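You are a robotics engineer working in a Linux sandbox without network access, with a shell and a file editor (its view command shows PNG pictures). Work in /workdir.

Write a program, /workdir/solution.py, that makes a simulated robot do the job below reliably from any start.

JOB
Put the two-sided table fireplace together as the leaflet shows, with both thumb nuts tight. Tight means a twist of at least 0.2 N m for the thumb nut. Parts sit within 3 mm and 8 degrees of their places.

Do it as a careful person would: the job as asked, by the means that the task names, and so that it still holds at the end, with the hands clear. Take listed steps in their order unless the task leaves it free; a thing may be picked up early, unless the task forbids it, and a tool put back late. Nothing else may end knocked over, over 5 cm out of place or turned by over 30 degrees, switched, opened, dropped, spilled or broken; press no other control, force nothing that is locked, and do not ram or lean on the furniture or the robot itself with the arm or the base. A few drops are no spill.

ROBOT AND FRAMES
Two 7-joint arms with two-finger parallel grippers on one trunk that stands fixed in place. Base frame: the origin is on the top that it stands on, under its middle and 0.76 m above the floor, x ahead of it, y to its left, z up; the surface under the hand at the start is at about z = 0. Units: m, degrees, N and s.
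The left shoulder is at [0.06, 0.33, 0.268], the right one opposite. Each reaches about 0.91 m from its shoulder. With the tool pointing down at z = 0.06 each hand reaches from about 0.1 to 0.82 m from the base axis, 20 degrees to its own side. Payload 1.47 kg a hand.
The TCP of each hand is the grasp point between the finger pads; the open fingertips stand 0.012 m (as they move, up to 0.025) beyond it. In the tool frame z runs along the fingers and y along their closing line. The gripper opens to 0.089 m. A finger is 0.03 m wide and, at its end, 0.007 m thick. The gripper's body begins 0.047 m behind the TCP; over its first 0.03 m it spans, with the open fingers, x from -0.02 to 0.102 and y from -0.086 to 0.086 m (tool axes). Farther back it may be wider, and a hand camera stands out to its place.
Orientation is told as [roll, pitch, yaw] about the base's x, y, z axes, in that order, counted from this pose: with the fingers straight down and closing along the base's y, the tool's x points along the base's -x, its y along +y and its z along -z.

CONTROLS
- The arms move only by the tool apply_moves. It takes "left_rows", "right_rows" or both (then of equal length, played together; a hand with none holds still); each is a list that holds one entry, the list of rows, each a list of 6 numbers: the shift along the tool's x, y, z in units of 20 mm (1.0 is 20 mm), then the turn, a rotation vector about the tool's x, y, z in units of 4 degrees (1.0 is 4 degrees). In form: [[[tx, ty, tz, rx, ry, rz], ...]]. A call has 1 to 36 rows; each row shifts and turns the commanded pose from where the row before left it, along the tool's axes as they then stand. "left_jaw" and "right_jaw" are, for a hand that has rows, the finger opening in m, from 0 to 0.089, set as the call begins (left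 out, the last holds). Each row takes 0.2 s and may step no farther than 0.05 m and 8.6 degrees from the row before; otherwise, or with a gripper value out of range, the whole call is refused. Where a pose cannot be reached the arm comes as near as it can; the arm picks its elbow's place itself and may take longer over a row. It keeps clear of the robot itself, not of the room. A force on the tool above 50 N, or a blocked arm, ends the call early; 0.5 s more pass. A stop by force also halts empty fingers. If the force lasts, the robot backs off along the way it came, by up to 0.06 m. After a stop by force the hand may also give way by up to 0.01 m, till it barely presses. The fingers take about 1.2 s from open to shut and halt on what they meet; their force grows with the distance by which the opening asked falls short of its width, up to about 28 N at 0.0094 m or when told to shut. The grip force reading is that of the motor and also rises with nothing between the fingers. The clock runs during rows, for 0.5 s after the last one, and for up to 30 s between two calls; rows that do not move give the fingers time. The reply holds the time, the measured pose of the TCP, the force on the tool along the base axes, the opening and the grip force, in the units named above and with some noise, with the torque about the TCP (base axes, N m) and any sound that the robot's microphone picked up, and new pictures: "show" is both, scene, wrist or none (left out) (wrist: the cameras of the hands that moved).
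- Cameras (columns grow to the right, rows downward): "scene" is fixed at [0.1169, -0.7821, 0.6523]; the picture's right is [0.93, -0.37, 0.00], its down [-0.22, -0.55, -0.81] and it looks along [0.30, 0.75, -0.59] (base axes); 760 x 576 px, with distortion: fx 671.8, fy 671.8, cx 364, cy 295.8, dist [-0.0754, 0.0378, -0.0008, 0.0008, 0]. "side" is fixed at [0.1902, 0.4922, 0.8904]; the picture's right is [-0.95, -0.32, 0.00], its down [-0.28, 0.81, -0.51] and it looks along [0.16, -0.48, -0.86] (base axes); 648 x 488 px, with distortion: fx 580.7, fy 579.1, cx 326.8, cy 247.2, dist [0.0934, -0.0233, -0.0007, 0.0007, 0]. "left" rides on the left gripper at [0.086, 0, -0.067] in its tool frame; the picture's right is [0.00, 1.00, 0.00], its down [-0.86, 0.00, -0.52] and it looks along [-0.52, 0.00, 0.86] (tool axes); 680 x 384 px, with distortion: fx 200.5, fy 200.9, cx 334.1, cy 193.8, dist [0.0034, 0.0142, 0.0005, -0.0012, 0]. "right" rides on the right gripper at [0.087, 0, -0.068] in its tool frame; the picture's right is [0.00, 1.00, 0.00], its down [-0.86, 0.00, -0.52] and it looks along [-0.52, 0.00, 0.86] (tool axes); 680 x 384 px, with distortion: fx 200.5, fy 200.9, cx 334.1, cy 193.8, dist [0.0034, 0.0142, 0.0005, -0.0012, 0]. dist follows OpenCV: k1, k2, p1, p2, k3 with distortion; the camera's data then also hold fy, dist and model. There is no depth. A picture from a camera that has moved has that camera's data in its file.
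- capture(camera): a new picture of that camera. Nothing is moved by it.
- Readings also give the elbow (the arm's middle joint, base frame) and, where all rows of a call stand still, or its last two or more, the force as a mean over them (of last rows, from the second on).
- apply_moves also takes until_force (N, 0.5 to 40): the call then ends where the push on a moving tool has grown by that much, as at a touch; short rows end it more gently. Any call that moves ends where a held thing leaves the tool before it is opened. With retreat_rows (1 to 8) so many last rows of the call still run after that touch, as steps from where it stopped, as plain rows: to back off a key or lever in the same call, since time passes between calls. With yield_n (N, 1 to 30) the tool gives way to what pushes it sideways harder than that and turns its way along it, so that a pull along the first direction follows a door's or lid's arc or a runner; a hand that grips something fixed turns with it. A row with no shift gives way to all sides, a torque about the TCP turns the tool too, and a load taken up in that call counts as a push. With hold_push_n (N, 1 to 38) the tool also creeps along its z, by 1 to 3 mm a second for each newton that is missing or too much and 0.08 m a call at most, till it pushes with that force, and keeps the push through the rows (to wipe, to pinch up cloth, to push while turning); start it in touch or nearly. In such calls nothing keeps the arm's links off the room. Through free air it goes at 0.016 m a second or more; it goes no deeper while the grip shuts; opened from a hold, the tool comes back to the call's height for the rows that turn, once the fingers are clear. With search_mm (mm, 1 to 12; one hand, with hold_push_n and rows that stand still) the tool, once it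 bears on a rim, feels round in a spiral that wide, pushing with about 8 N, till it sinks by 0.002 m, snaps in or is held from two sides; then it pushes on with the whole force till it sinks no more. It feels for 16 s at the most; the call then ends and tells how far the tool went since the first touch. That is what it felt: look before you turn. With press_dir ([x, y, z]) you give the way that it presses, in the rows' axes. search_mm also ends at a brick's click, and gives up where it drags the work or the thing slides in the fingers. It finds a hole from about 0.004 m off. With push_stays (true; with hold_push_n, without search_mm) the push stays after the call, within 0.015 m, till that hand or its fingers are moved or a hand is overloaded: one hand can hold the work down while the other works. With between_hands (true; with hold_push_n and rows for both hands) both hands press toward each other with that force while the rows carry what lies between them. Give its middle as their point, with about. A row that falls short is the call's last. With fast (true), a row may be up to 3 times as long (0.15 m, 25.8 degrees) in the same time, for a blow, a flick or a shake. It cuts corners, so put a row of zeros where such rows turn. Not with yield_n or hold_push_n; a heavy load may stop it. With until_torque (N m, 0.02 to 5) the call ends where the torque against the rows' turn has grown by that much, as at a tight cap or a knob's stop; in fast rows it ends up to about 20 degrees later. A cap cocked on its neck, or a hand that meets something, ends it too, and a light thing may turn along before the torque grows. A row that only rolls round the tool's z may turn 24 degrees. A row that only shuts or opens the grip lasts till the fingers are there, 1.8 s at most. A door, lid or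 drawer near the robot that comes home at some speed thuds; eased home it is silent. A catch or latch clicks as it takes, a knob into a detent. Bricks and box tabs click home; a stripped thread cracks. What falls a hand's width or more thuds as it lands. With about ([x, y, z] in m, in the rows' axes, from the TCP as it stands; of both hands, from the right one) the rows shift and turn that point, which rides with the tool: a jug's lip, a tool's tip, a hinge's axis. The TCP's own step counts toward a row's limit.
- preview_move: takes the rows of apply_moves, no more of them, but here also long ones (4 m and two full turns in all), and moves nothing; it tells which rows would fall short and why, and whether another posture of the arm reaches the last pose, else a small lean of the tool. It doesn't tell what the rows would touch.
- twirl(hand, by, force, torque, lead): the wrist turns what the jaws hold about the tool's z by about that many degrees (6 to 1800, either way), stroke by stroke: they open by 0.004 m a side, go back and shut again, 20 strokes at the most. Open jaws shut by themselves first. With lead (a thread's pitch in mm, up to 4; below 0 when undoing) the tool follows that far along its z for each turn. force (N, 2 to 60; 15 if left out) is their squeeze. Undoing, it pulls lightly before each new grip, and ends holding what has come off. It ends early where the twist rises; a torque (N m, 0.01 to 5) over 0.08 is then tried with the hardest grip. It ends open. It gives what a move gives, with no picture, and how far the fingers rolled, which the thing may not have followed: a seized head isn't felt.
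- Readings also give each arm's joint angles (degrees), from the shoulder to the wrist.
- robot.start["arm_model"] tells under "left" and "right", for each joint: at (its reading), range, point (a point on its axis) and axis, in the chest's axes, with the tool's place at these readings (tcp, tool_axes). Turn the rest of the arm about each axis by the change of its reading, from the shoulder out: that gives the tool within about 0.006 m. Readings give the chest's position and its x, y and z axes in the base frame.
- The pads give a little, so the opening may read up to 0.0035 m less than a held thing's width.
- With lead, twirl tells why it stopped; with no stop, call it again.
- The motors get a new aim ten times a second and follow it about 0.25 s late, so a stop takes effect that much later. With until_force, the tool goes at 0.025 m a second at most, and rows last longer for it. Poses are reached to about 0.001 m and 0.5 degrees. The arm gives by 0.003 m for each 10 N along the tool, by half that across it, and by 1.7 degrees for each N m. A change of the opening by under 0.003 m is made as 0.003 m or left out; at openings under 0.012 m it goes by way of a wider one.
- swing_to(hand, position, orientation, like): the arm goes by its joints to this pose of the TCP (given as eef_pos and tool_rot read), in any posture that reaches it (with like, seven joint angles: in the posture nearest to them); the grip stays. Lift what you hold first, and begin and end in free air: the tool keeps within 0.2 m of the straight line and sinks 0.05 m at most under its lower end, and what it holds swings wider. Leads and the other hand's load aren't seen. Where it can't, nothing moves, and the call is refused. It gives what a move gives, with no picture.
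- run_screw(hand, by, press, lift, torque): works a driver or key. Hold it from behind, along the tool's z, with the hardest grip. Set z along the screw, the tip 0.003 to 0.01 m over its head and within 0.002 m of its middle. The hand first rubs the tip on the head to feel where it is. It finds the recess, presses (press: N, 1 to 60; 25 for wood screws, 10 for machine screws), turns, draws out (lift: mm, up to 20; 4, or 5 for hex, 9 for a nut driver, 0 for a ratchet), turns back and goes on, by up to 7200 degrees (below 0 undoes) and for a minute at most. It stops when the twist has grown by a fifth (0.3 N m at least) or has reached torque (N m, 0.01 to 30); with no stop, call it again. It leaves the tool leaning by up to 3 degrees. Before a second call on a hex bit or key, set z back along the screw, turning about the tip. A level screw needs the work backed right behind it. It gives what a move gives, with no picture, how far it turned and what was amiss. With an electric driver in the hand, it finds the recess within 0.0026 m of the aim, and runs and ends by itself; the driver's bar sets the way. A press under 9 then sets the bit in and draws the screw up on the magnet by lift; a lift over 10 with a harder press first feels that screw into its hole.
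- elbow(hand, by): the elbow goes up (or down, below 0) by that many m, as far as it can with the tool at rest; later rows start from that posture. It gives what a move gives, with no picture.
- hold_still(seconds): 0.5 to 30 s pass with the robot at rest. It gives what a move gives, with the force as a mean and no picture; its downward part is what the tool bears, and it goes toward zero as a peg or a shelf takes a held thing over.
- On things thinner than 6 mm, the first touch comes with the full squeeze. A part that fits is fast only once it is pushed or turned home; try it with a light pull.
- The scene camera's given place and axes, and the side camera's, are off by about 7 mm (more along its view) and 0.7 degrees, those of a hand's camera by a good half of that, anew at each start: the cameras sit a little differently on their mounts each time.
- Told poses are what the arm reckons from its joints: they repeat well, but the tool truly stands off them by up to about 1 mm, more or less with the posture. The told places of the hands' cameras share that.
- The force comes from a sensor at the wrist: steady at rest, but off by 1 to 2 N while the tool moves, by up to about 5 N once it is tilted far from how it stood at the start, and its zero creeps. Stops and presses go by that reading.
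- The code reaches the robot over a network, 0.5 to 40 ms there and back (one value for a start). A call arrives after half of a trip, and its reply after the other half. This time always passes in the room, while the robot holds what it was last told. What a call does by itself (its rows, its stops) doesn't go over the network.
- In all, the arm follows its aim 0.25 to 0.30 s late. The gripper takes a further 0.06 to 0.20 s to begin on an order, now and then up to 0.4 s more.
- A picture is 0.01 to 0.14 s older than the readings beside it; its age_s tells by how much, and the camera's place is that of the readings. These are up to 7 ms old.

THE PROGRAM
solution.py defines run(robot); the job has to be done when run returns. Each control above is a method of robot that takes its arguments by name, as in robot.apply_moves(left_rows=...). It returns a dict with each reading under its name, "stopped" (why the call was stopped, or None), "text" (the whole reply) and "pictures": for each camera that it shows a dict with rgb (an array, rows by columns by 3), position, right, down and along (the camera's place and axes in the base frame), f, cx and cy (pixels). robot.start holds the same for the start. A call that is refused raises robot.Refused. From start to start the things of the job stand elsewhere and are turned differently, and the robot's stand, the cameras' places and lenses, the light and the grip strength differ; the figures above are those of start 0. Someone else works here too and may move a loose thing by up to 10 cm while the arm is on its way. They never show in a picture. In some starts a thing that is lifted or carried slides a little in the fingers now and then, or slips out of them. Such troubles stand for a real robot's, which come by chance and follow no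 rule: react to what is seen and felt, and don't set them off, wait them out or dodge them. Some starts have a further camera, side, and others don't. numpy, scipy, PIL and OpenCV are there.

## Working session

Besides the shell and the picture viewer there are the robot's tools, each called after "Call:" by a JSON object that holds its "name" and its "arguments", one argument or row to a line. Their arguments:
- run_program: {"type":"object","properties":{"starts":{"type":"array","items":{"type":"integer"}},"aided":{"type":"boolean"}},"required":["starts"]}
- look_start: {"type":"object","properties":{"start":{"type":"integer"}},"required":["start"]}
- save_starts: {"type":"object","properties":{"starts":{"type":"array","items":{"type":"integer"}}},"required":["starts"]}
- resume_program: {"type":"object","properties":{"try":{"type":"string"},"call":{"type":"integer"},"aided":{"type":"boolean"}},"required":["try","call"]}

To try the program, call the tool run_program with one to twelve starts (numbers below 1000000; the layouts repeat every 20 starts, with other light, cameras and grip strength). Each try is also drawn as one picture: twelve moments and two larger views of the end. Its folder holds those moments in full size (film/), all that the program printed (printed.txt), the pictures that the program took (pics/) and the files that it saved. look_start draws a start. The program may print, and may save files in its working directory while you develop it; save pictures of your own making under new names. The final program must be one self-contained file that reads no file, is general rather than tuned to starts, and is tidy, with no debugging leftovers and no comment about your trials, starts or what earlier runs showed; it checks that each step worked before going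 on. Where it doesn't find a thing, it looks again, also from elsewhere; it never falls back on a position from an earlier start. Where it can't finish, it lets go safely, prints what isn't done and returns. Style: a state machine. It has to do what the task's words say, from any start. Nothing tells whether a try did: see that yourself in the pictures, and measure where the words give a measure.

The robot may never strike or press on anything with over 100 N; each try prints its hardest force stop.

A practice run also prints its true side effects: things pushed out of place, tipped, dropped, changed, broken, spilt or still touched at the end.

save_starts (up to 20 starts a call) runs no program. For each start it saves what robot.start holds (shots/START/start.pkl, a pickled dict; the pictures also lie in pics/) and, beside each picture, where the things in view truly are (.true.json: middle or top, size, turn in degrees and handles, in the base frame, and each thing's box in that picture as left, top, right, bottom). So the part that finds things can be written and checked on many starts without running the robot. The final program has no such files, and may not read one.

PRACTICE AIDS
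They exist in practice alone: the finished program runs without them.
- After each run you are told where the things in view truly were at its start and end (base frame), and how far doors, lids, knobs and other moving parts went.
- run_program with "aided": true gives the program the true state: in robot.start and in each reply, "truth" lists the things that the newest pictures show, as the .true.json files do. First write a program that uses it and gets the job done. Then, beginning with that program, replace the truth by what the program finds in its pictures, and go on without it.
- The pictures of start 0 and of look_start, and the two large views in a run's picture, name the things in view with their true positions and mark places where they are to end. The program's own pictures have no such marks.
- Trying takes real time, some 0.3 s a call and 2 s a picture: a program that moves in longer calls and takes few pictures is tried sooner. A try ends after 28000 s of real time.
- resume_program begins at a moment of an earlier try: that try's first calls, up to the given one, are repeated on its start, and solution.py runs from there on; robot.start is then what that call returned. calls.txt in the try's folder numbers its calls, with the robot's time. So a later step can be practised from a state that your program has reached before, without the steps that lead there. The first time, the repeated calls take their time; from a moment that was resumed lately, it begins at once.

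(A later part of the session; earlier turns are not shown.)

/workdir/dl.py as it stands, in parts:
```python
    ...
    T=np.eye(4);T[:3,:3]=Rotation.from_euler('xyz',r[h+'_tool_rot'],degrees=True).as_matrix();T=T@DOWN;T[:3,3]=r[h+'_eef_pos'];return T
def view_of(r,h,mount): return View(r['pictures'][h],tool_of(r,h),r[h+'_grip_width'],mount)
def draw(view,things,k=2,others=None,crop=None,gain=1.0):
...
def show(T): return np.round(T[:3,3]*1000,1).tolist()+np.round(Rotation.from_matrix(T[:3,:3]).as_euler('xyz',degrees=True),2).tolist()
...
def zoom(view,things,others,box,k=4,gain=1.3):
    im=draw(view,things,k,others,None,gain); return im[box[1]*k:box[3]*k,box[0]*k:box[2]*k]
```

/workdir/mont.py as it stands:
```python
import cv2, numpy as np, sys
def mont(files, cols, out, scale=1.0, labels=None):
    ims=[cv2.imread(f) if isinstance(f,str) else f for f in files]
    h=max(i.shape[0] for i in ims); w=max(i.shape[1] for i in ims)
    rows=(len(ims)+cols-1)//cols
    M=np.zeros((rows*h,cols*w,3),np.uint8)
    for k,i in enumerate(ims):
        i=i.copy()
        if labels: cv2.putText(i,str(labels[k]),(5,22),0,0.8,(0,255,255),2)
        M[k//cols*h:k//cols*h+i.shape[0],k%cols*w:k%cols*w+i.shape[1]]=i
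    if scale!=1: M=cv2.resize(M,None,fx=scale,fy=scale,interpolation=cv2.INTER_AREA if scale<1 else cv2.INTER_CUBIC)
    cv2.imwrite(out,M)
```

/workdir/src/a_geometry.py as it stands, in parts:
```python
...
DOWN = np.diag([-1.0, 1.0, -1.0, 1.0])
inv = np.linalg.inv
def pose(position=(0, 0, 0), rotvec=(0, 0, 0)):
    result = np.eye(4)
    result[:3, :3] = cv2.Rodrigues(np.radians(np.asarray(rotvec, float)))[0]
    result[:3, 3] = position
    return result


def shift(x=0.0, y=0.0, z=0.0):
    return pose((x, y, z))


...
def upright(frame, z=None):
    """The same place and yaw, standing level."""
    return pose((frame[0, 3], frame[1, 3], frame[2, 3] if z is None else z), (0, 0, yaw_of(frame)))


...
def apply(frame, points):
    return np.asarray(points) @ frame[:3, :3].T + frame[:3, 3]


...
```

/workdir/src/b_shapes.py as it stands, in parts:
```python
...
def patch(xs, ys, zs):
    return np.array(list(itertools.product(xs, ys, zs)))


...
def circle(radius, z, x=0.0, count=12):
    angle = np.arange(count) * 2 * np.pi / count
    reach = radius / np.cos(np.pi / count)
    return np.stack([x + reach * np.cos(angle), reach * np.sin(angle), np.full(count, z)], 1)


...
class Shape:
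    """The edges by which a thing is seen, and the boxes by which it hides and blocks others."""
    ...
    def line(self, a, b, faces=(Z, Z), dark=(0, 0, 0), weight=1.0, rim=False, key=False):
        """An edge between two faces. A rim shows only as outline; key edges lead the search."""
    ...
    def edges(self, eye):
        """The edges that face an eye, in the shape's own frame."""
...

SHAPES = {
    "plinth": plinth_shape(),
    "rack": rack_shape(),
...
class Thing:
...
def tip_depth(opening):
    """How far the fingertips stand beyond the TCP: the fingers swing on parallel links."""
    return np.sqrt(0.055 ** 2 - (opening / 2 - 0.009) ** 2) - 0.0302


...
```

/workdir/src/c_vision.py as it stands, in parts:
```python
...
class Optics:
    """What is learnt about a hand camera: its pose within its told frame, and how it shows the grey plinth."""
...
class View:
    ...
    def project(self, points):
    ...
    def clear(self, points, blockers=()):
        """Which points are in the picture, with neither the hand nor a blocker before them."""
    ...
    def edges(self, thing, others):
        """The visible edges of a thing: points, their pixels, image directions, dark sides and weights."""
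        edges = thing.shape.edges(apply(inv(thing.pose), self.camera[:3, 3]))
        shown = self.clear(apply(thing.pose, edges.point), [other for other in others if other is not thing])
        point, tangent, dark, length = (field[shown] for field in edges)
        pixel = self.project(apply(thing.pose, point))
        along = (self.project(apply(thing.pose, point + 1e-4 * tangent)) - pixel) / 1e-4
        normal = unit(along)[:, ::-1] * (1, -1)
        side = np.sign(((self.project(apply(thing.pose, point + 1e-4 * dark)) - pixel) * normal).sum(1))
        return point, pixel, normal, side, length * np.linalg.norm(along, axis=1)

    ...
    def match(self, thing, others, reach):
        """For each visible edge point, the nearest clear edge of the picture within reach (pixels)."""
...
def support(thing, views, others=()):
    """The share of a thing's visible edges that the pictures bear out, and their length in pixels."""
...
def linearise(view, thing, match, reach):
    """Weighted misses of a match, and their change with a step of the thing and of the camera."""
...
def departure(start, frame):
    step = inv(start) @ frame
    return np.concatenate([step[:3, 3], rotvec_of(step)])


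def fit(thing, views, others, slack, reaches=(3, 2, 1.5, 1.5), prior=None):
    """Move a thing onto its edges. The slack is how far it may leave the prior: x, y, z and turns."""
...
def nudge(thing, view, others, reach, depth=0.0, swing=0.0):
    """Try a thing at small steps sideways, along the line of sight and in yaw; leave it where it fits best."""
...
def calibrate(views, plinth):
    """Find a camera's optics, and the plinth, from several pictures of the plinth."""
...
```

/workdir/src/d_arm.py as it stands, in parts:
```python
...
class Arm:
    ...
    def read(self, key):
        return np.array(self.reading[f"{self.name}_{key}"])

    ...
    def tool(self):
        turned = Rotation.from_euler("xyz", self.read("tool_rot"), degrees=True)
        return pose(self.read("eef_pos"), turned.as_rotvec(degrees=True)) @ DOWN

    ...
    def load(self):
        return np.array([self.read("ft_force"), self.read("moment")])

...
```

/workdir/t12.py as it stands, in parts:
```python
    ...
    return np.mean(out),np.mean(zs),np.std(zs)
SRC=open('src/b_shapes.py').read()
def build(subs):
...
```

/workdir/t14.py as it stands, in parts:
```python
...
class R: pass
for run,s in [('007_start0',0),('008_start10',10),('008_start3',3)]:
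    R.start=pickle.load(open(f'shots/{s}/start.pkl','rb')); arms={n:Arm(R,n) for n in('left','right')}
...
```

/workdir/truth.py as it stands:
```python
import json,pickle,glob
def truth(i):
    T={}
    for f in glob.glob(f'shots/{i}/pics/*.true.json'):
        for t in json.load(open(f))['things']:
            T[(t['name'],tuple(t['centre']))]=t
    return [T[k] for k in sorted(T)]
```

Call:
{"name": "resume_program", "arguments": {
  "try": "007_start0",
  "call": 417
}}

```text
start 0: the program ran to its end; ended at 883 s after 133 calls; force stops 0; side effects: fire nut is still touched; picture: runs/009_start0/film.png
truly, at the start (base frame, m): burner middle [0.458, 0.233, 0.035], turned -88.0 degrees; brown log middle [0.516, 0.233, 0.014], turned -92.0 degrees; white log middle [0.294, -0.213, 0.014], turned -1.0 degrees; sandstone block middle [0.26, 0.281, 0.023], turned -2.0 degrees; sandstone block middle [0.4, 0.185, 0.023], turned -1.0 degrees; slate block middle [0.26, 0.185, 0.023], turned 0.0 degrees; slate block middle [0.33, 0.281, 0.023], turned 1.0 degrees; sandstone block middle [0.4, 0.281, 0.023], turned 2.0 degrees; sandstone block middle [0.33, 0.185, 0.023], turned 3.0 degrees; glass pane middle [0.464, -0.211, 0.066], turned -1.0 degrees; glass pane middle [0.464, -0.253, 0.066], turned -1.0 degrees; fireplace hood middle [0.387, -0.349, 0.029], turned -1.0 degrees; thumb nut middle [0.29, -0.259, 0.013], turned 3.0 degrees; thumb nut middle [0.365, -0.213, 0.013], turned -73.0 degrees; kettle lid middle [0.534, 0.446, 0.215], turned to -0.0 degrees (shut 0.0, open 82.0); fireplace plinth middle [0.42, -0.035, 0.078], turned -90.0 degrees
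truly, at the end (base frame, m): burner middle [0.42, -0.036, 0.05], turned -90.0 degrees; brown log middle [0.421, -0.036, 0.059], turned -90.0 degrees; white log middle [0.421, -0.036, 0.077], turned 90.0 degrees; sandstone block middle [0.42, 0.065, 0.126], turned 90.0 degrees; sandstone block middle [0.42, -0.135, 0.126], turned -90.0 degrees; slate block middle [0.42, -0.135, 0.09], turned 90.0 degrees; slate block middle [0.42, 0.065, 0.09], turned 90.0 degrees; sandstone block middle [0.42, -0.135, 0.054], turned 90.0 degrees; sandstone block middle [0.42, 0.065, 0.054], turned 90.0 degrees; glass pane middle [0.457, -0.034, 0.081], turned -90.0 degrees; glass pane middle [0.38, -0.035, 0.081], turned -90.0 degrees; fireplace hood middle [0.42, -0.035, 0.168], turned -90.0 degrees; thumb nut middle [0.421, -0.138, 0.163], turned 163.0 degrees; thumb nut middle [0.366, -0.212, 0.013], turned -74.0 degrees; fireplace plinth middle [0.42, -0.035, 0.078], turned -90.0 degrees; fireplace parts tray middle [0.388, -0.296, 0.012], turned -91.0 degrees
truly, parts that move: kettle lid turns from 0 (shut) to 82 (open) degrees: -0 at the start, -0 to -0 on the way, -0 at the end
approach: the thumb nut is not where it was seen
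  [422] step 12
choose: no way to take the thumb nut is clear
  [444] step 12
j7 -101.8 hold [-1.6, -0.3, 28.9, 177.2, -31.3, 0.2]
start_thread: the right hand did not get where it was sent (None)
  [472] step 12
recover: the hand is caught
  [474] step 12
recover: the hand is caught
  [476] step 12
recover: the hand is caught
  [478] step 12
j7 -102.8 hold [-3.3, 0.4, 28.3, 177.2, -31.3, 0.4]
[[-3.5, -0.9, 12.9], [-3.5, -0.8, 12.9], [-2.4, -0.7, 12.9], [-1.2, -0.7, 12.9], [-0.2, -0.8, 13.0], [1.1, -0.9, 12.9], [1.2, -1.1, 12.8], [1.5, -0.8, 12.6], [1.5, -0.6, 12.6]]
[[0.7, -1.8, 12.5], [0.6, -2.0, 12.5], [0.2, -2.1, 12.5], [-0.1, -1.9, 12.3], [-0.6, -1.3, 12.3], [-0.5, -0.7, 12.3], [-0.6, 0.9, 12.5], [-0.3, 1.2, 12.5], [-0.5, 2.4, 12.7]]
3 [1.7, -0.3, 12.4] [3.2, -1.0, 12.9] [[-0.4, 2.3, 3.5], [0.1, -0.02, 0.02]] None False [3.3, 0.1, 15.6] [[-0.1, -0.3, 0.1], [0.05, -0.01, 0.0]]
2.2 [0.3, -0.5, 12.8] [2.6, -1.3, 12.9] [[1.1, 3.4, 2.4], [0.15, -0.08, 0.02]] None False [2.2, 0.4, 16.4] [[-0.4, 0.1, -0.1], [0.01, -0.05, 0.0]]
1.5 [0.5, 0.4, 12.9] [2.1, -0.9, 13.0] [[0.3, 3.7, 2.1], [0.16, -0.03, 0.01]] None False [0.9, 0.7, 16.6] [[-0.1, 0.2, -0.4], [-0.02, -0.01, 0.0]]
0.8 [0.2, 0.5, 12.9] [1.9, -0.8, 13.2] [[-2.6, 4.5, 3.1], [0.18, 0.0, 0.01]] None False [0.1, 1.3, 16.4] [[-0.2, 0.1, -0.3], [0.0, -0.03, -0.01]]
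0 [-0.9, 0.8, 12.8] [-0.1, 1.3, 13.9] [[-4.4, 0.8, 6.6], [0.05, 0.08, 0.01]] None False [-0.7, 1.4, 16.6] [[-0.6, -0.1, -0.3], [0.02, -0.09, 0.0]]
Not done: place the thumb nut, place the thumb nut
```

```bash
cd /workdir && cat > lg.py <<'E'
# compact log listing: lg.py run from to
import pickle,sys,numpy as np
np.set_printoptions(precision=1,suppress=True,linewidth=200)
L=pickle.load(open(f'runs/{sys.argv[1]}/log.pkl','rb')); a,b=int(sys.argv[2]),int(sys.argv[3])
for e in L:
    if not a<=e['n']<=b: continue
    if e['call']=='note':
        if e['note'][0]!='state': print('   note',e['note'])
        continue
    A,r=e['args'],e['reply']; h=A.get('hand') or A.get('camera') or ('left' if 'left_rows' in A else 'right')
    if e['call']=='capture': print(e['n'],e['state'][:7],'capture',h[0]); continue
    rows=np.array(A[h+'_rows'][0]) if h+'_rows' in A else None
    print(e['n'],e['state'][:7],e['call'][:5],h[0],'' if rows is None else f'{len(rows)}r {rows[:,:3].sum(0)*20}',f"uf{A['until_force']}" if 'until_force' in A else '',np.array(r[h+'_eef_pos'])*1e3,np.array(r[h+'_tool_rot']),'F',np.array(r[h+'_ft_force']),'w',round(r[h+'_grip_width']*1e3,1),e['off']*1e3 if 'off' in e else '',(r['stopped'] or '').split(': ')[-1][:30])
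E
python3 lg.py 009_start0 417 424; python3 lg.py 009_start0 444 484
```

```text
418 approac swing r   [ 288.7 -260.7  242.8] [  -0.2    0.2 -119.3] F [ 0.4  0.2 -0.3] w 41.6  
419 approac capture r
420 approac apply r 1r [ 2.1 -0.3  0. ]  [ 289.7 -258.6  242.6] [  -0.2    0.1 -121.9] F [ 0.3 -0.1 -0.2] w 37.6  
421 approac apply r 35r [  0.    0.  187.4] uf4 [ 289.6 -258.1   53.8] [  -0.2    0.1 -121.9] F [ 0.3  0.  -0.1] w 37.6  
422 approac capture r
423 recover apply r 1r [0. 0. 0.]  [ 289.5 -258.1   53.8] [  -0.2    0.1 -121.9] F [ 0.4 -0.2  0. ] w 33.6  
424 recover apply r 35r [   0.    -0.  -187.4] uf12 [ 289.8 -258.1  243. ] [  -0.2    0.1 -121.8] F [ 0.4 -0.3 -0.4] w 33.6  
444 survey capture r
445 survey swing r   [ 379.8 -272.   259.9] [ -0.1   0.3 -90.1] F [ 0.3 -0.4 -0.4] w 33.6  
446 survey capture r
447 survey swing r   [ 414.2 -297.   259.9] [  -0.2   -0.2 -180. ] F [ 0.3 -0.5 -0.4] w 33.6  
448 survey capture r
449 survey apply r 1r [ 0.   0.  -8.1]  [ 413.7 -297.1  268.3] [  -0.2   -0.2 -179.8] F [ 0.2 -0.6 -0.4] w 33.6  
450 survey swing r   [ 289.9 -566.5  420.4] [  0.3  -0.1 -90. ] F [ 0.2 -0.7 -0.3] w 33.6  
451 survey swing l   [380.  198.4 259.7] [ 0.1 -0.1 90. ] F [ 0.2  0.5 -0.4] w 63.6  
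452 survey capture l
453 survey swing l   [414.3 222.4 259.8] [  0.1   0.  180. ] F [ 0.2  0.8 -0.3] w 63.6  
454 survey capture l
455 approac apply l 1r [ 0.   0.  -8.1]  [413.6 222.4 268.1] [  0.1   0.  179.9] F [ 0.2  0.7 -0.4] w 63.6  
456 approac swing l   [347.2 493.  420. ] [ 0.2  0.1 89.9] F [ 0.6  0.4 -0.2] w 63.6  
457 approac swing r   [ 289.6 -257.5  242.8] [ -0.2   0.1 156.3] F [ 0.3 -0.6 -0.3] w 33.6  
458 approac capture r
459 approac apply r 1r [ 0.5  0.5 -0. ]  [ 290.3 -258.   242.7] [ -0.2   0.  159.2] F [ 0.3 -0.5 -0.4] w 37.6  
460 approac apply r 35r [  0.    0.  185.9] uf4 [ 290.1 -258.3   57.5] [ -0.2   0.  159.2] F [ 0.2 -0.5 -0.2] w 37.6  
461 approac capture r
462 grasp apply r 1r [0.3 0.  0. ]  [ 290.1 -258.3   57.6] [ -0.2   0.  159.2] F [ 0.1 -0.6 -0.1] w 37.6  
463 grasp apply r 7r [ 0.   0.  19.1] uf3 [ 290.6 -258.3   38.6] [ -0.2   0.  159.2] F [ 0.2 -0.4  0. ] w 37.6  
464 grasp apply r 1r [0. 0. 0.]  [ 290.5 -258.4   38.6] [ -0.1   0.  159.2] F [ 0.1 -0.6  0. ] w 26.0  
465 carry apply r 4r [ -0.  -0. -20.]  [ 290.3 -258.4   58.3] [ -0.2   0.  159.2] F [ 0.3 -0.8 -0.8] w 26.0 [  50.   170.1 -121.6] 
466 carry apply r 5r [  -0.    -0.  -191.2]  [ 290.  -258.5  249.7] [ -0.1   0.  159.2] F [ 0.  -0.1 -0.5] w 26.0 [ 50.3 170.5  69.8] 
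467 carry swing r   [ 457.7 -182.5  249.1] [  0.    0.1 -50.7] F [ 0.1 -0.6 -0.3] w 26.0 [-55.9  20.1  69.4] 
468 align capture r
469 align apply r 3r [59.4  1.5  0.1]  [ 420.8 -136.   249.6] [  0.    0.2 -50.7] F [ 0.3 -0.7 -0.6] w 26.0 [ 0.5  0.  72. ] 
470 align apply r 14r [-0.2  0.1 54.6] uf4 [ 421.1 -135.9  194.4] [ -0.1   0.2 -50.7] F [ 0.1 -0.6 -0.6] w 26.0 [ 0.3 -0.2 16.8] 
471 align capture r
472 start_t apply r 2r [-5.   1.1  8.4]  [ 420.6 -135.4  187.9] [ -0.3   0.7 -49.8] F [-12.6   4.5   6.8] w 26.0 [ 2.3 -1.1 11.7] 
473 recover apply r 15r [  0.7  -0.3 -58.5] uf12 [ 420.9 -135.8  187.6] [ -0.3   0.7 -49.7] F [ 1.3 -1.5 -0.5] w 25.6 [ 1.9 -0.9 11.4] the force on the tool changed 
474 recover apply r 1r [-0.4  0.1 -0. ]  [ 420.9 -135.8  187.6] [ -0.4   0.6 -49.8] F [ 2.1 -2.  -0.5] w 25.6 [ 1.8 -0.8 11.4] 
475 recover apply r 15r [  0.5  -0.2 -58.8] uf12 [ 420.9 -135.8  187.5] [ -0.5   0.7 -49.8] F [ 1.6 -0.1 -0.5] w 25.6 [ 1.9 -0.8 11.3] the force on the tool changed 
476 recover apply r 1r [-0.1  0.4 -0. ]  [ 420.9 -135.8  187.5] [ -0.5   0.7 -49.8] F [ 1.1  0.2 -0.4] w 25.6 [ 1.9 -0.8 11.3] 
477 recover apply r 15r [  0.5  -0.4 -58.9] uf12 [ 420.8 -136.   187.2] [ -0.4   0.8 -49.8] F [ 1.1  0.  -0.6] w 25.6 [ 1.9 -0.6 11. ] the force on the tool changed 
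478 recover apply r 1r [-0.   0.3 -0. ]  [ 420.8 -136.   187.2] [ -0.4   0.8 -49.8] F [ 0.9  0.  -0.9] w 25.6 [ 1.9 -0.6 11. ] 
479 recover apply r 15r [  0.5  -0.6 -59.2] uf12 [ 421.9 -135.4  246.4] [ -0.6   0.5 -49.8] F [ 0.1 -0.7 -0.6] w 25.6 [ 1.2 -1.5 70.2] 
480 carry swing r   [ 460.5 -184.2  246.2] [  0.    0.2 -50.1] F [ 0.2 -0.3 -0.8] w 25.6 [-57.  21.  70.] 
481 align capture r
482 align apply r 3r [58.1  0.5  0.2]  [ 422.8 -138.8  246.4] [  0.    0.2 -50.1] F [ 0.2 -0.7 -0.5] w 25.6 [ 0.4  0.5 71. ] 
483 align apply r 14r [-0.2  0.1 54. ] uf4 [ 423.  -138.3  191.4] [ -0.1   0.2 -50.1] F [ 0.4 -0.4 -0.6] w 25.6 [ 0.4 -0.  16. ] 
484 align capture r
```

```bash
cd /workdir && cat > t9.py <<'E'
exec(open('dl.py').read())
L,C=load('009_start0'); ims=[]
def cr(v,T,O,p,h=32,k=7):
    u=v.project(np.array([p]))[0].astype(int); return zoom(v,T,O,(u[0]-h,max(0,u[1]-h),u[0]+h,u[1]+h),k,1.5)
for n in(419,422,458,461,468,471,481,484):
    c=[c for c in C if c['n']==n][0]
    if c['hold'] is None: t=Thing('thumb nut',pose((.29,-.2585,.005)))
    else: t=Thing('thumb nut',upright(c['tool']@DOWN@shift(z=-.0336)))
    nudge(t,c['view'],(),.004); fit(t,[c['view']],(),(.01,.01,.00002,.01,.01,.01)); print(n,support(t,[c['view']]),show(t.pose),show(inv(c['tool'])@t.pose)[:3])
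    ims.append(cr(c['view'],[t],[],t.pose[:3,3]+.01*Z))
mont(ims,4,'v/m.png')
E
python3 t9.py
```

```text
419 (np.float64(0.8020931158877358), np.float64(89.06923290267513)) [289.8, -257.8, 5.0, 0.0, -0.0, -0.0] [2.2, 0.4, 237.8]
422 (np.float64(0.7596528321876731), np.float64(181.1303552535827)) [288.5, -260.2, 5.0, -0.0, 0.0, -0.0] [-2.4, 0.4, 48.8]
458 (np.float64(0.7708573748667218), np.float64(88.43418193221115)) [289.9, -258.4, 5.0, -0.0, -0.0, 0.0] [0.3, 1.6, 237.8]
461 (np.float64(0.7602708405715992), np.float64(176.8560004007636)) [288.2, -257.7, 5.0, 0.0, 0.0, -0.0] [-2.0, 0.3, 52.5]
468 (np.float64(0.6783513399123882), np.float64(157.62601007718976)) [460.0, -186.2, 215.5, -0.0, -0.0, -50.7] [-4.4, -0.6, 33.6]
471 (np.float64(0.6951108721772564), np.float64(165.7965287627055)) [422.9, -139.5, 160.8, -0.0, -0.0, -50.7] [-4.1, -0.8, 33.6]
481 (np.float64(0.6672226756296888), np.float64(159.65470206586122)) [461.4, -186.2, 212.6, 0.0, -0.0, -50.1] [-2.2, -0.6, 33.6]
484 (np.float64(0.680343720530511), np.float64(159.116043262967)) [424.0, -140.9, 157.8, 0.0, -0.0, -50.1] [-2.8, -0.9, 33.6]
```

View /workdir/v/m.png

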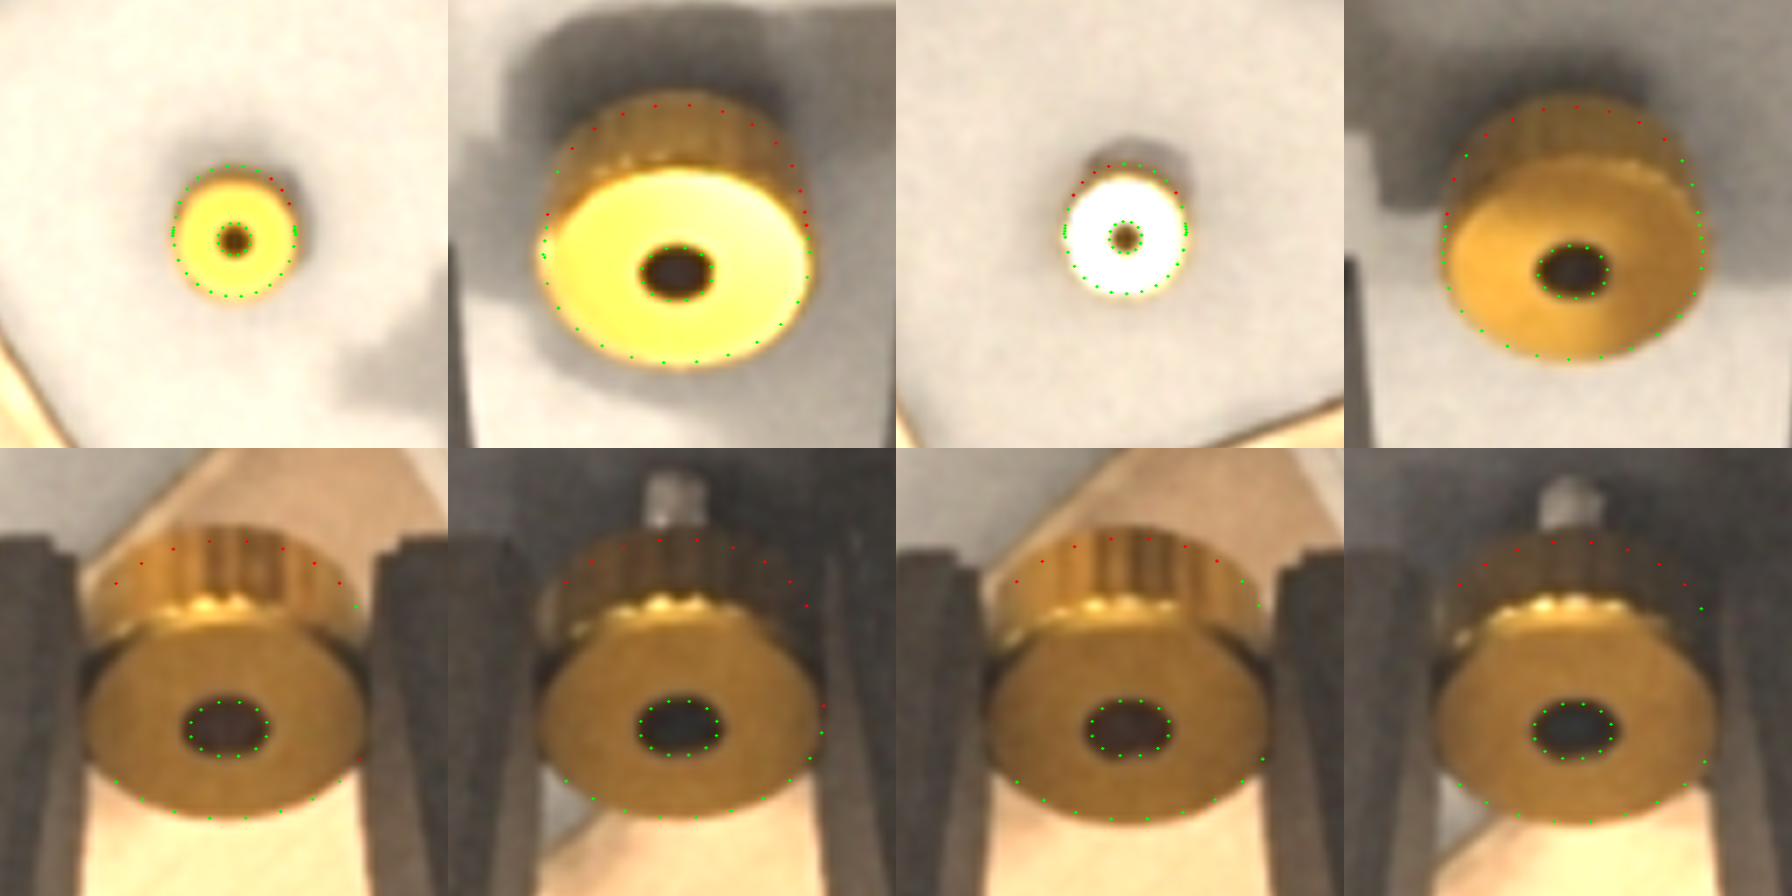

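```bash
cd /workdir && cat > t9.py <<'E'
exec(open('dl.py').read())
ims=[]
for run,i in(('007_start0',0),('008_start10',1)):
    L,C=load(run); c=C[i]; v=c['view']; v.optics.mount=[x for x in C if x['hand']==c['hand']][-1]['mount']
    k=7; im=cv2.resize(np.clip((c['reply']['pictures'][c['hand']]['rgb'][:,:,::-1]/255.)**.55*255,0,255).astype('u1'),None,fx=k,fy=k,interpolation=cv2.INTER_CUBIC)
    o=c['opening']; tip=tip_depth(o); print(o,tip)
    for sy in(1,-1):
        for p in patch((-.015,.015),(sy*o/2,sy*(o/2+.007)),(tip,tip-.02)):
            u=v.project(apply(v.tool,p[None]))[0]; cv2.circle(im,tuple(int(x) for x in (u+.5)*k),3,(0,255,0),-1)
    ims.append(im[175*k:295*k,200*k:470*k])
mont(ims,1,'v/m.png')
E
python3 t9.py
```

```text
0.0888 0.011893229859444143
0.0889 0.01185112959243782
```

View /workdir/v/m.png

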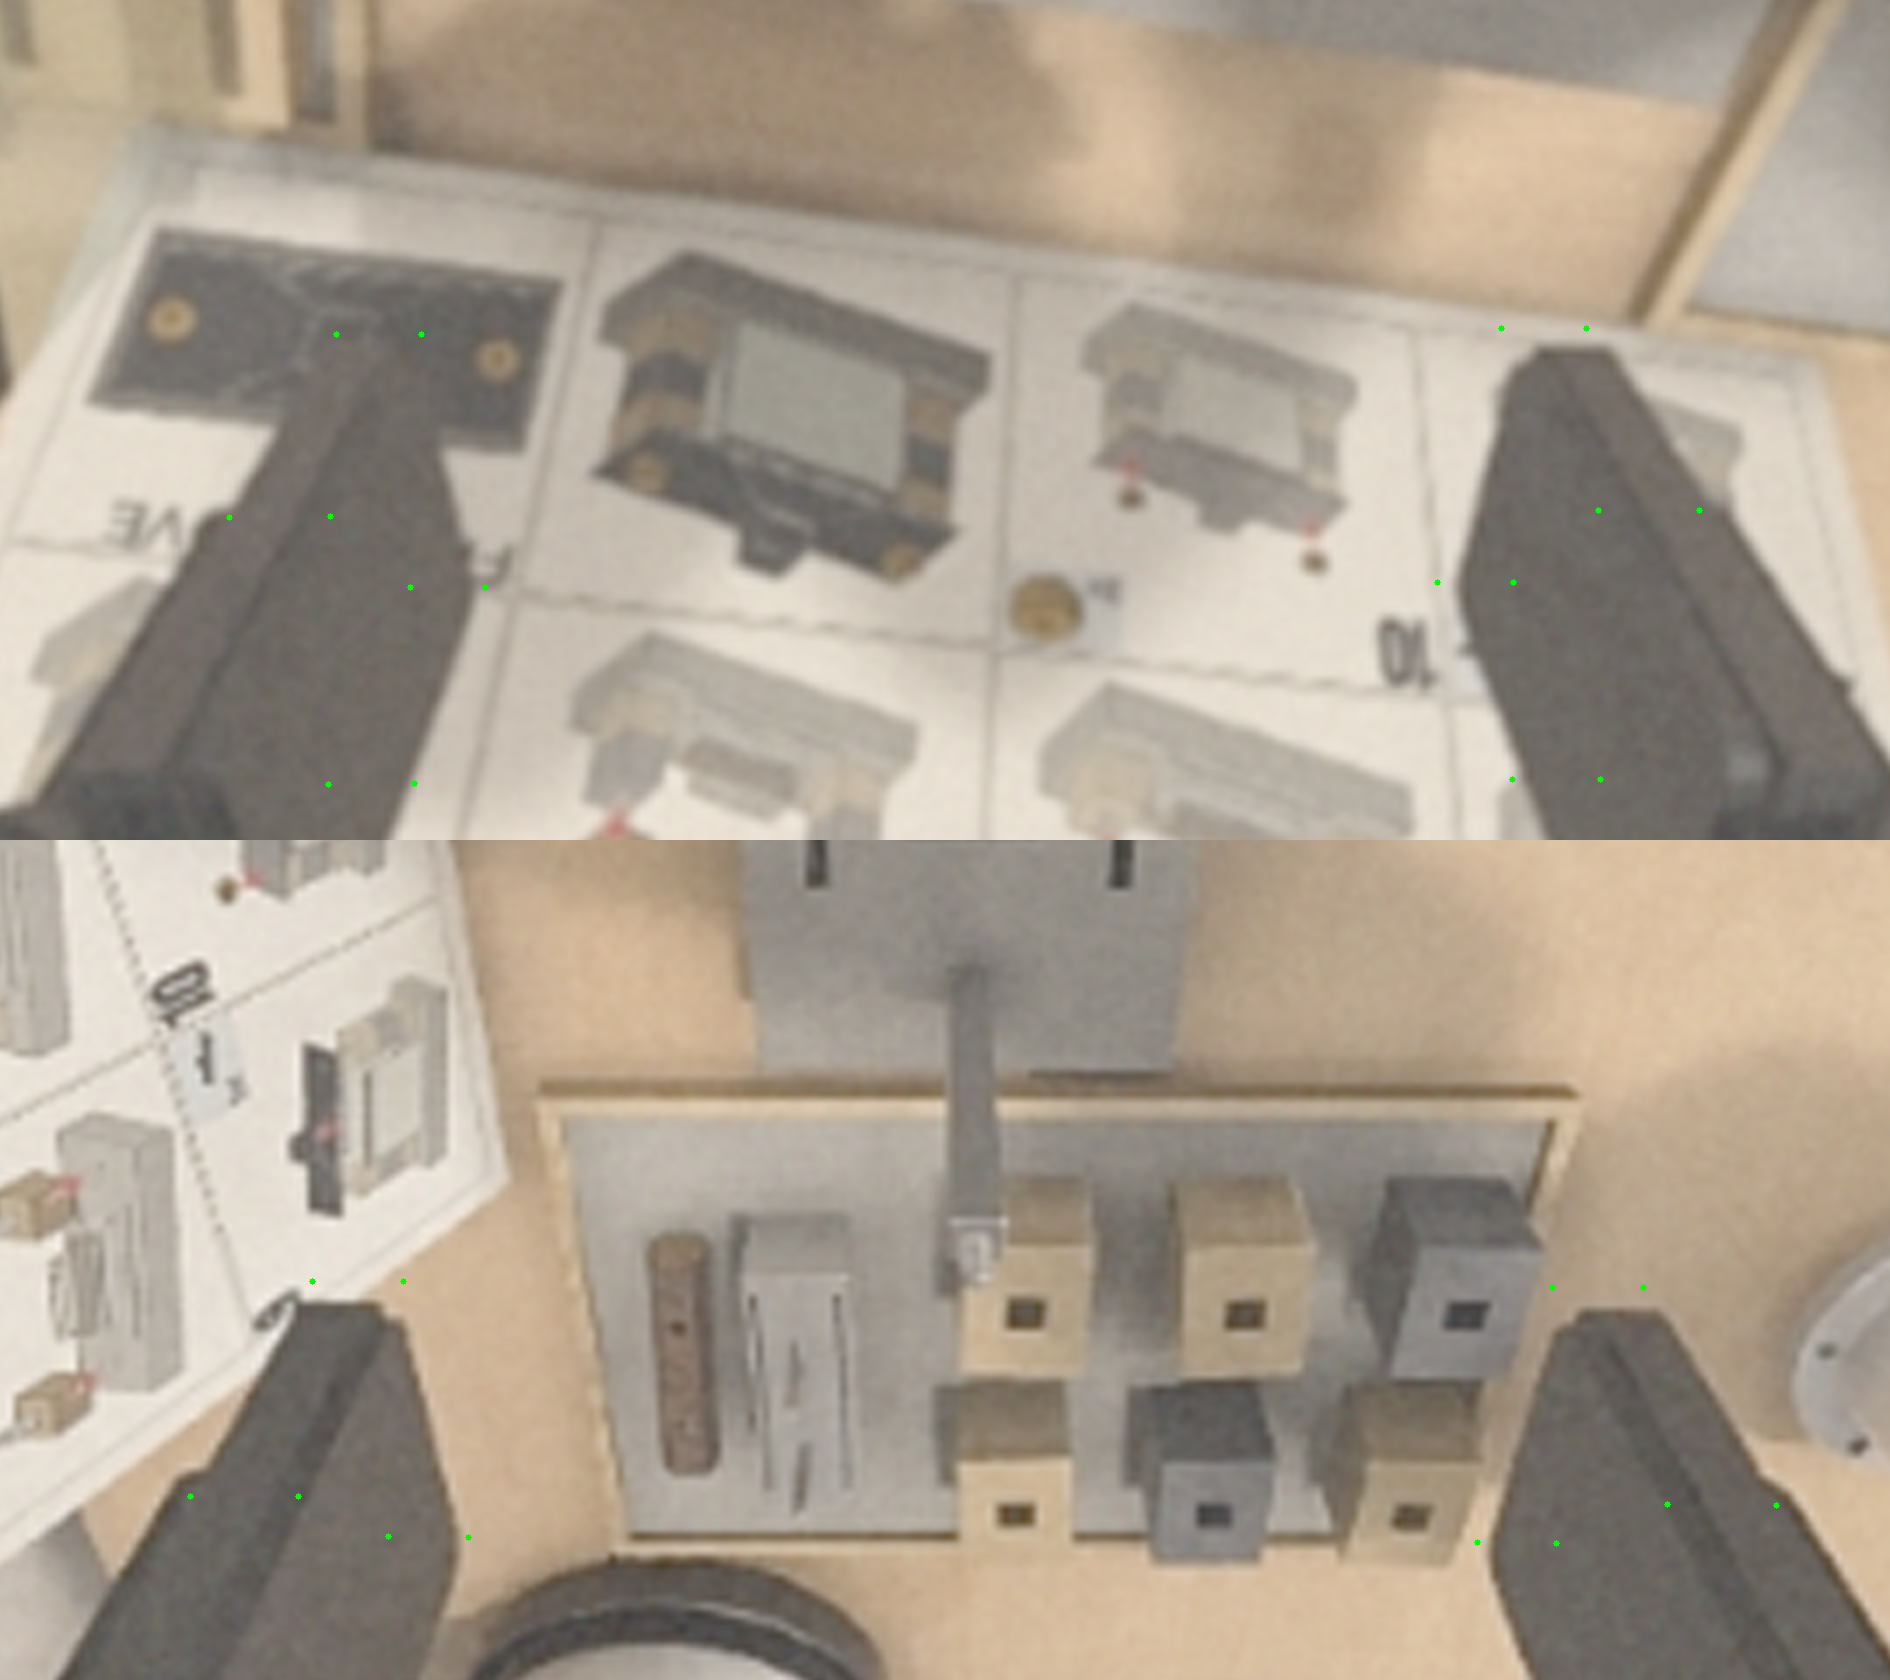

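```bash
cd /workdir && cat t2.py; python3 - <<'E'
import pickle
L=pickle.load(open('/workdir/runs/004_start1/log.pkl','rb')); print(type(L),len(L),[ (type(e),) for e in L[:2]]); e=L[0]; print(e if not isinstance(e,(dict,tuple,list)) else (list(e.keys()) if isinstance(e,dict) else [type(x) for x in e]))
E
```

```text
exec(open('dl.py').read())
from truth import truth
out={}
PL={1:(.37,-.085),5:(.42,-.085),10:(.42,.065),12:(.42,-.135),17:(.37,-.035),11:(.42,-.085)}
for s in (1,5,10,12,17,11):
    L=pickle.load(open(f'runs/004_start{s}/log.pkl','rb'))
    P=Thing('plinth',pose((*PL[s],0),(0,0,-90)))
    ims=[]
    for k,h in enumerate(('left','right')):
        m=Optics(); V=[view_of(r,h,m) for hh,r in L[5*k:5*k+5]]
        pl=Thing('plinth',P.pose@shift(.005,-.004))
        t0=time.time(); ok=calibrate([V[0],V[1],V[4]],pl)
        print(s,h,ok,round(time.time()-t0,1),'mount',show(m.mount),'plinth err',show(inv(P.pose)@pl.pose),np.array([support(pl,[v])[0] for v in V]))
        out[s,h]=m; out[s,h,'p']=pl.pose
        TT=[t for t in true_things(truth(s)) if t.kind!='tray']
        ims+=[draw(v,TT,1) for v in V]
    mont([ims[i+5*j] for i in range(5) for j in range(2)],2,f'v/s{s}.png')
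pickle.dump(out,open('v/mounts.pkl','wb'))
<class 'list'> 10 [(<class 'tuple'>,), (<class 'tuple'>,)]
[<class 'str'>, <class 'dict'>]
```

```bash
cd /workdir && cat > t15.py <<'E'
# plinth-only calibrations of all logged cameras -> v/cams.pkl
exec(open('dl.py').read())
PL={1:(.37,-.085),5:(.42,-.085),10:(.42,.065),12:(.42,-.135),17:(.37,-.035),11:(.42,-.085),0:(.42,-.035),3:(.42,-.085)}
def cams():
    for s in (1,5,10,12,17,11):
        L=pickle.load(open(f'runs/004_start{s}/log.pkl','rb'))
        for k,h in enumerate(('left','right')):
            m=Optics(); V=[view_of(r,h,m) for hh,r in L[5*k:5*k+5]]; yield s,h,[V[0],V[1],V[4]]
    for run,s in(('007_start0',0),('008_start3',3)):
        L,C=load(run)
        for h in('left','right'):
            m=Optics(); V=[c['view'] for c in C if c['hand']==h][:3]
            for v in V: v.optics=m
            yield s,h,V
if __name__=='__main__':
    out={}
    for s,h,V in cams():
        P=pose((*PL[s],0),(0,0,-90)); pl=Thing('plinth',P); ok=calibrate(V,pl); out[s,h]=V[0].optics.mount
        print(s,h[0],ok,show(V[0].optics.mount),show(inv(P)@pl.pose),V[0].opening)
    pickle.dump(out,open(sys.argv[1],'wb'))
E
time python3 t15.py v/cams.pkl
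```

```text
1 l True [0.3, 3.7, -0.0, -0.31, -0.1, 0.23] [-0.3, -0.1, 0.0, -0.12, -0.04, -0.7] 0.0887
1 r True [-4.1, 2.9, -4.0, 0.01, -0.17, 0.15] [1.1, 0.6, -0.0, 0.07, -0.04, 0.31] 0.0887
5 l True [6.5, 0.0, -8.7, 0.21, -0.18, 0.43] [0.7, -0.6, 0.0, -0.09, -0.0, -0.93] 0.0889
5 r True [5.5, -0.6, -3.3, 0.21, 0.14, 0.48] [0.6, -0.3, 0.0, -0.03, 0.05, -0.26] 0.0889
10 l True [-3.0, -3.5, -3.3, 0.42, 0.0, -0.4] [0.9, 0.4, 0.0, 0.18, -0.18, -0.0] 0.0889
10 r True [-0.1, 0.1, -7.1, 0.21, 0.11, 0.07] [0.0, -1.0, -0.0, 0.01, -0.09, 0.09] 0.0889
12 l True [-3.1, -6.9, 7.5, -0.13, -0.36, 0.03] [0.2, -0.5, -0.0, -0.08, -0.07, -0.34] 0.0888
12 r True [3.6, 5.5, -12.1, -0.27, -0.06, -0.31] [-0.6, -1.0, -0.0, 0.05, -0.04, -0.34] 0.0888
17 l True [1.7, -2.1, 3.8, 0.07, -0.17, 0.55] [0.2, -0.7, -0.0, -0.04, 0.01, -0.46] 0.0887
17 r True [-3.1, -1.1, -4.8, 0.37, 0.48, -0.14] [-0.2, -0.1, -0.0, -0.07, -0.09, 0.21] 0.0887
11 l True [-0.9, -3.2, 2.5, 0.23, 0.13, -0.02] [-0.3, 0.1, 0.0, -0.04, 0.08, -0.32] 0.0888
11 r True [-2.1, 2.6, -5.9, 0.02, 0.2, -0.56] [0.2, -1.3, -0.0, -0.03, 0.06, 0.87] 0.0888
0 l True [-0.8, 3.3, -10.8, 0.05, -0.47, 0.65] [-0.4, 0.0, 0.0, -0.11, 0.06, -0.54] 0.0888
0 r True [-2.3, -3.9, -2.8, 0.23, 0.28, -0.25] [1.8, 0.3, -0.0, -0.02, -0.01, 0.13] 0.0888
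3 l True [0.9, -2.4, -3.0, 0.1, 0.18, -0.22] [0.0, -2.1, -0.0, -0.16, 0.04, -0.28] 0.0887
3 r True [-2.0, 1.4, -2.9, 0.09, 0.81, -0.41] [0.3, -2.3, 0.0, -0.09, -0.08, 1.2] 0.0887
real	1m42.065s
user	1m45.648s
sys	0m2.669s
```

```bash
cd /workdir && python3 - <<'E'
def edit(f,*pairs):
    s=open(f).read()
    for a,b in pairs:
        assert a in s,(f,a)
        s=s.replace(a,b)
    open(f,'w').write(s)
edit('src/c_vision.py',("""        shown = self.clear(apply(thing.pose, edges.point), [other for other in others if other is not thing])
""","""        shown = self.clear(apply(thing.pose, edges.point), [other for other in others if other is not thing])
        shown |= thing.kind == "fingers"
"""))
edit('src/b_shapes.py',('''SHAPES = {
''','''def fingers_shape():
    """The outline of the fully opened fingers as the hand's camera sees it, in the tool frame."""
    shape = Shape(0, spacing=0.0015)
    for side in (1, -1):
        for a, b, dark in FINGER_LINES:
            a, b, dark = np.array([a, b, dark]) * (1, side, 1)
            shape.line(a / 1000, b / 1000, (-Z, -Z), dark)
    return shape


FINGER_LINES = (((13, 47.5, 11), (13, 52, 11), -Z), ((9, 45, 11.5), (-12, 45, 11.5), Y), ((-14, 45, 9), (-14, 45, -18), Y),
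                ((14, 53, 9), (14, 53, -5), -Y), ((14, 54, -11), (14, 54, -24), -Y))
SHAPES = {
    "fingers": fingers_shape(),
'''))
E
cat > t16.py <<'E'
exec(open('t15.py').read().split("if __name__")[0])
M=pickle.load(open(sys.argv[1],'rb')); D=[]
for s,h,V in cams(): V[0].optics.mount=M[s,h]; D.append((s,h,V))
LN=[[np.array(a,float),np.array(b,float),d] for a,b,d in FINGER_LINES]
def shape_of(lines):
    global FINGER_LINES
    FINGER_LINES=lines; return fingers_shape()
corr={(s,h):np.eye(4) for s,h,V in D}
for it,reach in enumerate((4,3,2,1.5,1.5)):
    for ln in LN:
        sh=shape_of([ln]); A=[];b=[]
        for s,h,V in D:
            for v in V:
                t=Thing('fingers',v.tool@corr[s,h]); t.shape=sh; m=v.match(t,(),reach); miss,J,_=linearise(v,t,m,reach*2)
                p=m.point*1e3*1.; sg=np.sign(p[:,1]); p[:,1]*=sg; u=(p-ln[0])@(ln[1]-ln[0])/((ln[1]-ln[0])**2).sum()
                d=J[:,2] if abs(ln[2][2]) else J[:,1]*sg
                A.append(np.c_[d*(1-u),d*u]); b.append(miss)
        x=-np.linalg.lstsq(np.vstack(A),np.concatenate(b),rcond=None)[0]*1e3; ax=Z if abs(ln[2][2]) else Y
        if abs(ln[2][2]): x[:]=x.mean()
        ln[0]+=x[0]*ax; ln[1]+=x[1]*ax
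    sh=shape_of(LN); sup={}
    for s,h,V in D:
        R=[]
        for v in V:
            t=Thing('fingers',v.tool@corr[s,h]); t.shape=sh; fit(t,[v],(),(.003,.003,.003,.001,.001,1),(reach,reach),prior=v.tool); R.append((*departure(v.tool,t.pose),support(t,[v])[0]))
        R=np.array(R); sup[s,h]=R; r=np.median(R,0); corr[s,h]=pose(r[:3],r[3:6])
    mean=np.mean([c[:3,3] for c in corr.values()],0)*(1,0,1)
    for ln in LN: ln[0]+=mean*1e3; ln[1]+=mean*1e3
    for k in corr: corr[k]=pose(-mean)@corr[k]
for k,R in sup.items(): print(k,np.median(R,0)[[0,1,2,5,6]]*(1e3,1e3,1e3,1,1),R.std(0)[[0,1,2,5]]*(1e3,1e3,1e3,1))
print([(np.round(a,2).tolist(),np.round(b,2).tolist()) for a,b,d in LN])
ims=[]
for s,h,V in D[::8]:
    t=Thing('fingers',V[1].tool@corr[s,h]); t.shape=sh; ims.append(zoom(V[1],[t],[],(200,175,470,295),5,1.6))
mont(ims,1,'v/m.png')
E
time python3 t16.py v/cams.pkl
```

```text
(1, 'left') [ 1.   -0.51 -0.23  0.68  0.78] [0.31 0.24 0.04 0.08]
(1, 'right') [-0.86  0.7   0.42 -0.05  0.82] [1.17 0.28 0.92 0.04]
(5, 'left') [0.43 0.34 0.21 0.46 0.83] [0.31 0.05 0.04 0.15]
(5, 'right') [-0.97  0.39 -0.5   0.34  0.86] [0.43 0.67 0.09 0.28]
(10, 'left') [-0.32  0.    0.17  0.06  0.89] [0.11 0.31 0.16 0.05]
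(10, 'right') [-0.01 -0.13 -0.43  0.02  0.88] [0.82 0.22 0.13 0.04]
(12, 'left') [ 0.06 -0.19  0.32  0.48  0.86] [0.38 0.28 0.26 0.03]
(12, 'right') [-0.25 -0.51  0.16  0.26  0.9 ] [0.68 0.47 0.14 0.03]
(17, 'left') [-0.02  0.22 -0.14  0.38  0.89] [0.35 0.16 0.14 0.13]
(17, 'right') [ 0.49  0.74 -0.   -0.22  0.89] [0.65 0.74 0.24 0.07]
(11, 'left') [ 0.63 -0.01  0.53  0.21  0.95] [0.13 0.1  0.1  0.05]
(11, 'right') [-0.36 -0.44  0.   -0.69  0.9 ] [0.55 0.69 0.26 0.11]
(0, 'left') [ 0.47 -0.41  0.31  0.58  0.86] [0.13 0.31 0.15 0.01]
(0, 'right') [-0.53  0.19 -0.64 -0.14  0.89] [0.38 0.7  0.33 0.17]
(3, 'left') [ 0.02 -0.03 -0.53  0.12  0.94] [0.18 0.17 0.17 0.05]
(3, 'right') [ 0.47 -0.21  0.08 -1.02  0.93] [0.78 0.54 0.11 0.13]
[([12.87, 47.5, 12.15], [12.87, 52.0, 12.15]), ([8.87, 45.35, 11.34], [-12.13, 45.37, 11.34]), ([-14.13, 44.53, 8.84], [-14.13, 44.46, -18.16]), ([13.87, 52.97, 8.84], [13.87, 53.04, -5.16]), ([13.87, 54.16, -11.16], [13.87, 54.18, -24.16])]
real	0m4.436s
user	0m3.398s
sys	0m1.230s
```

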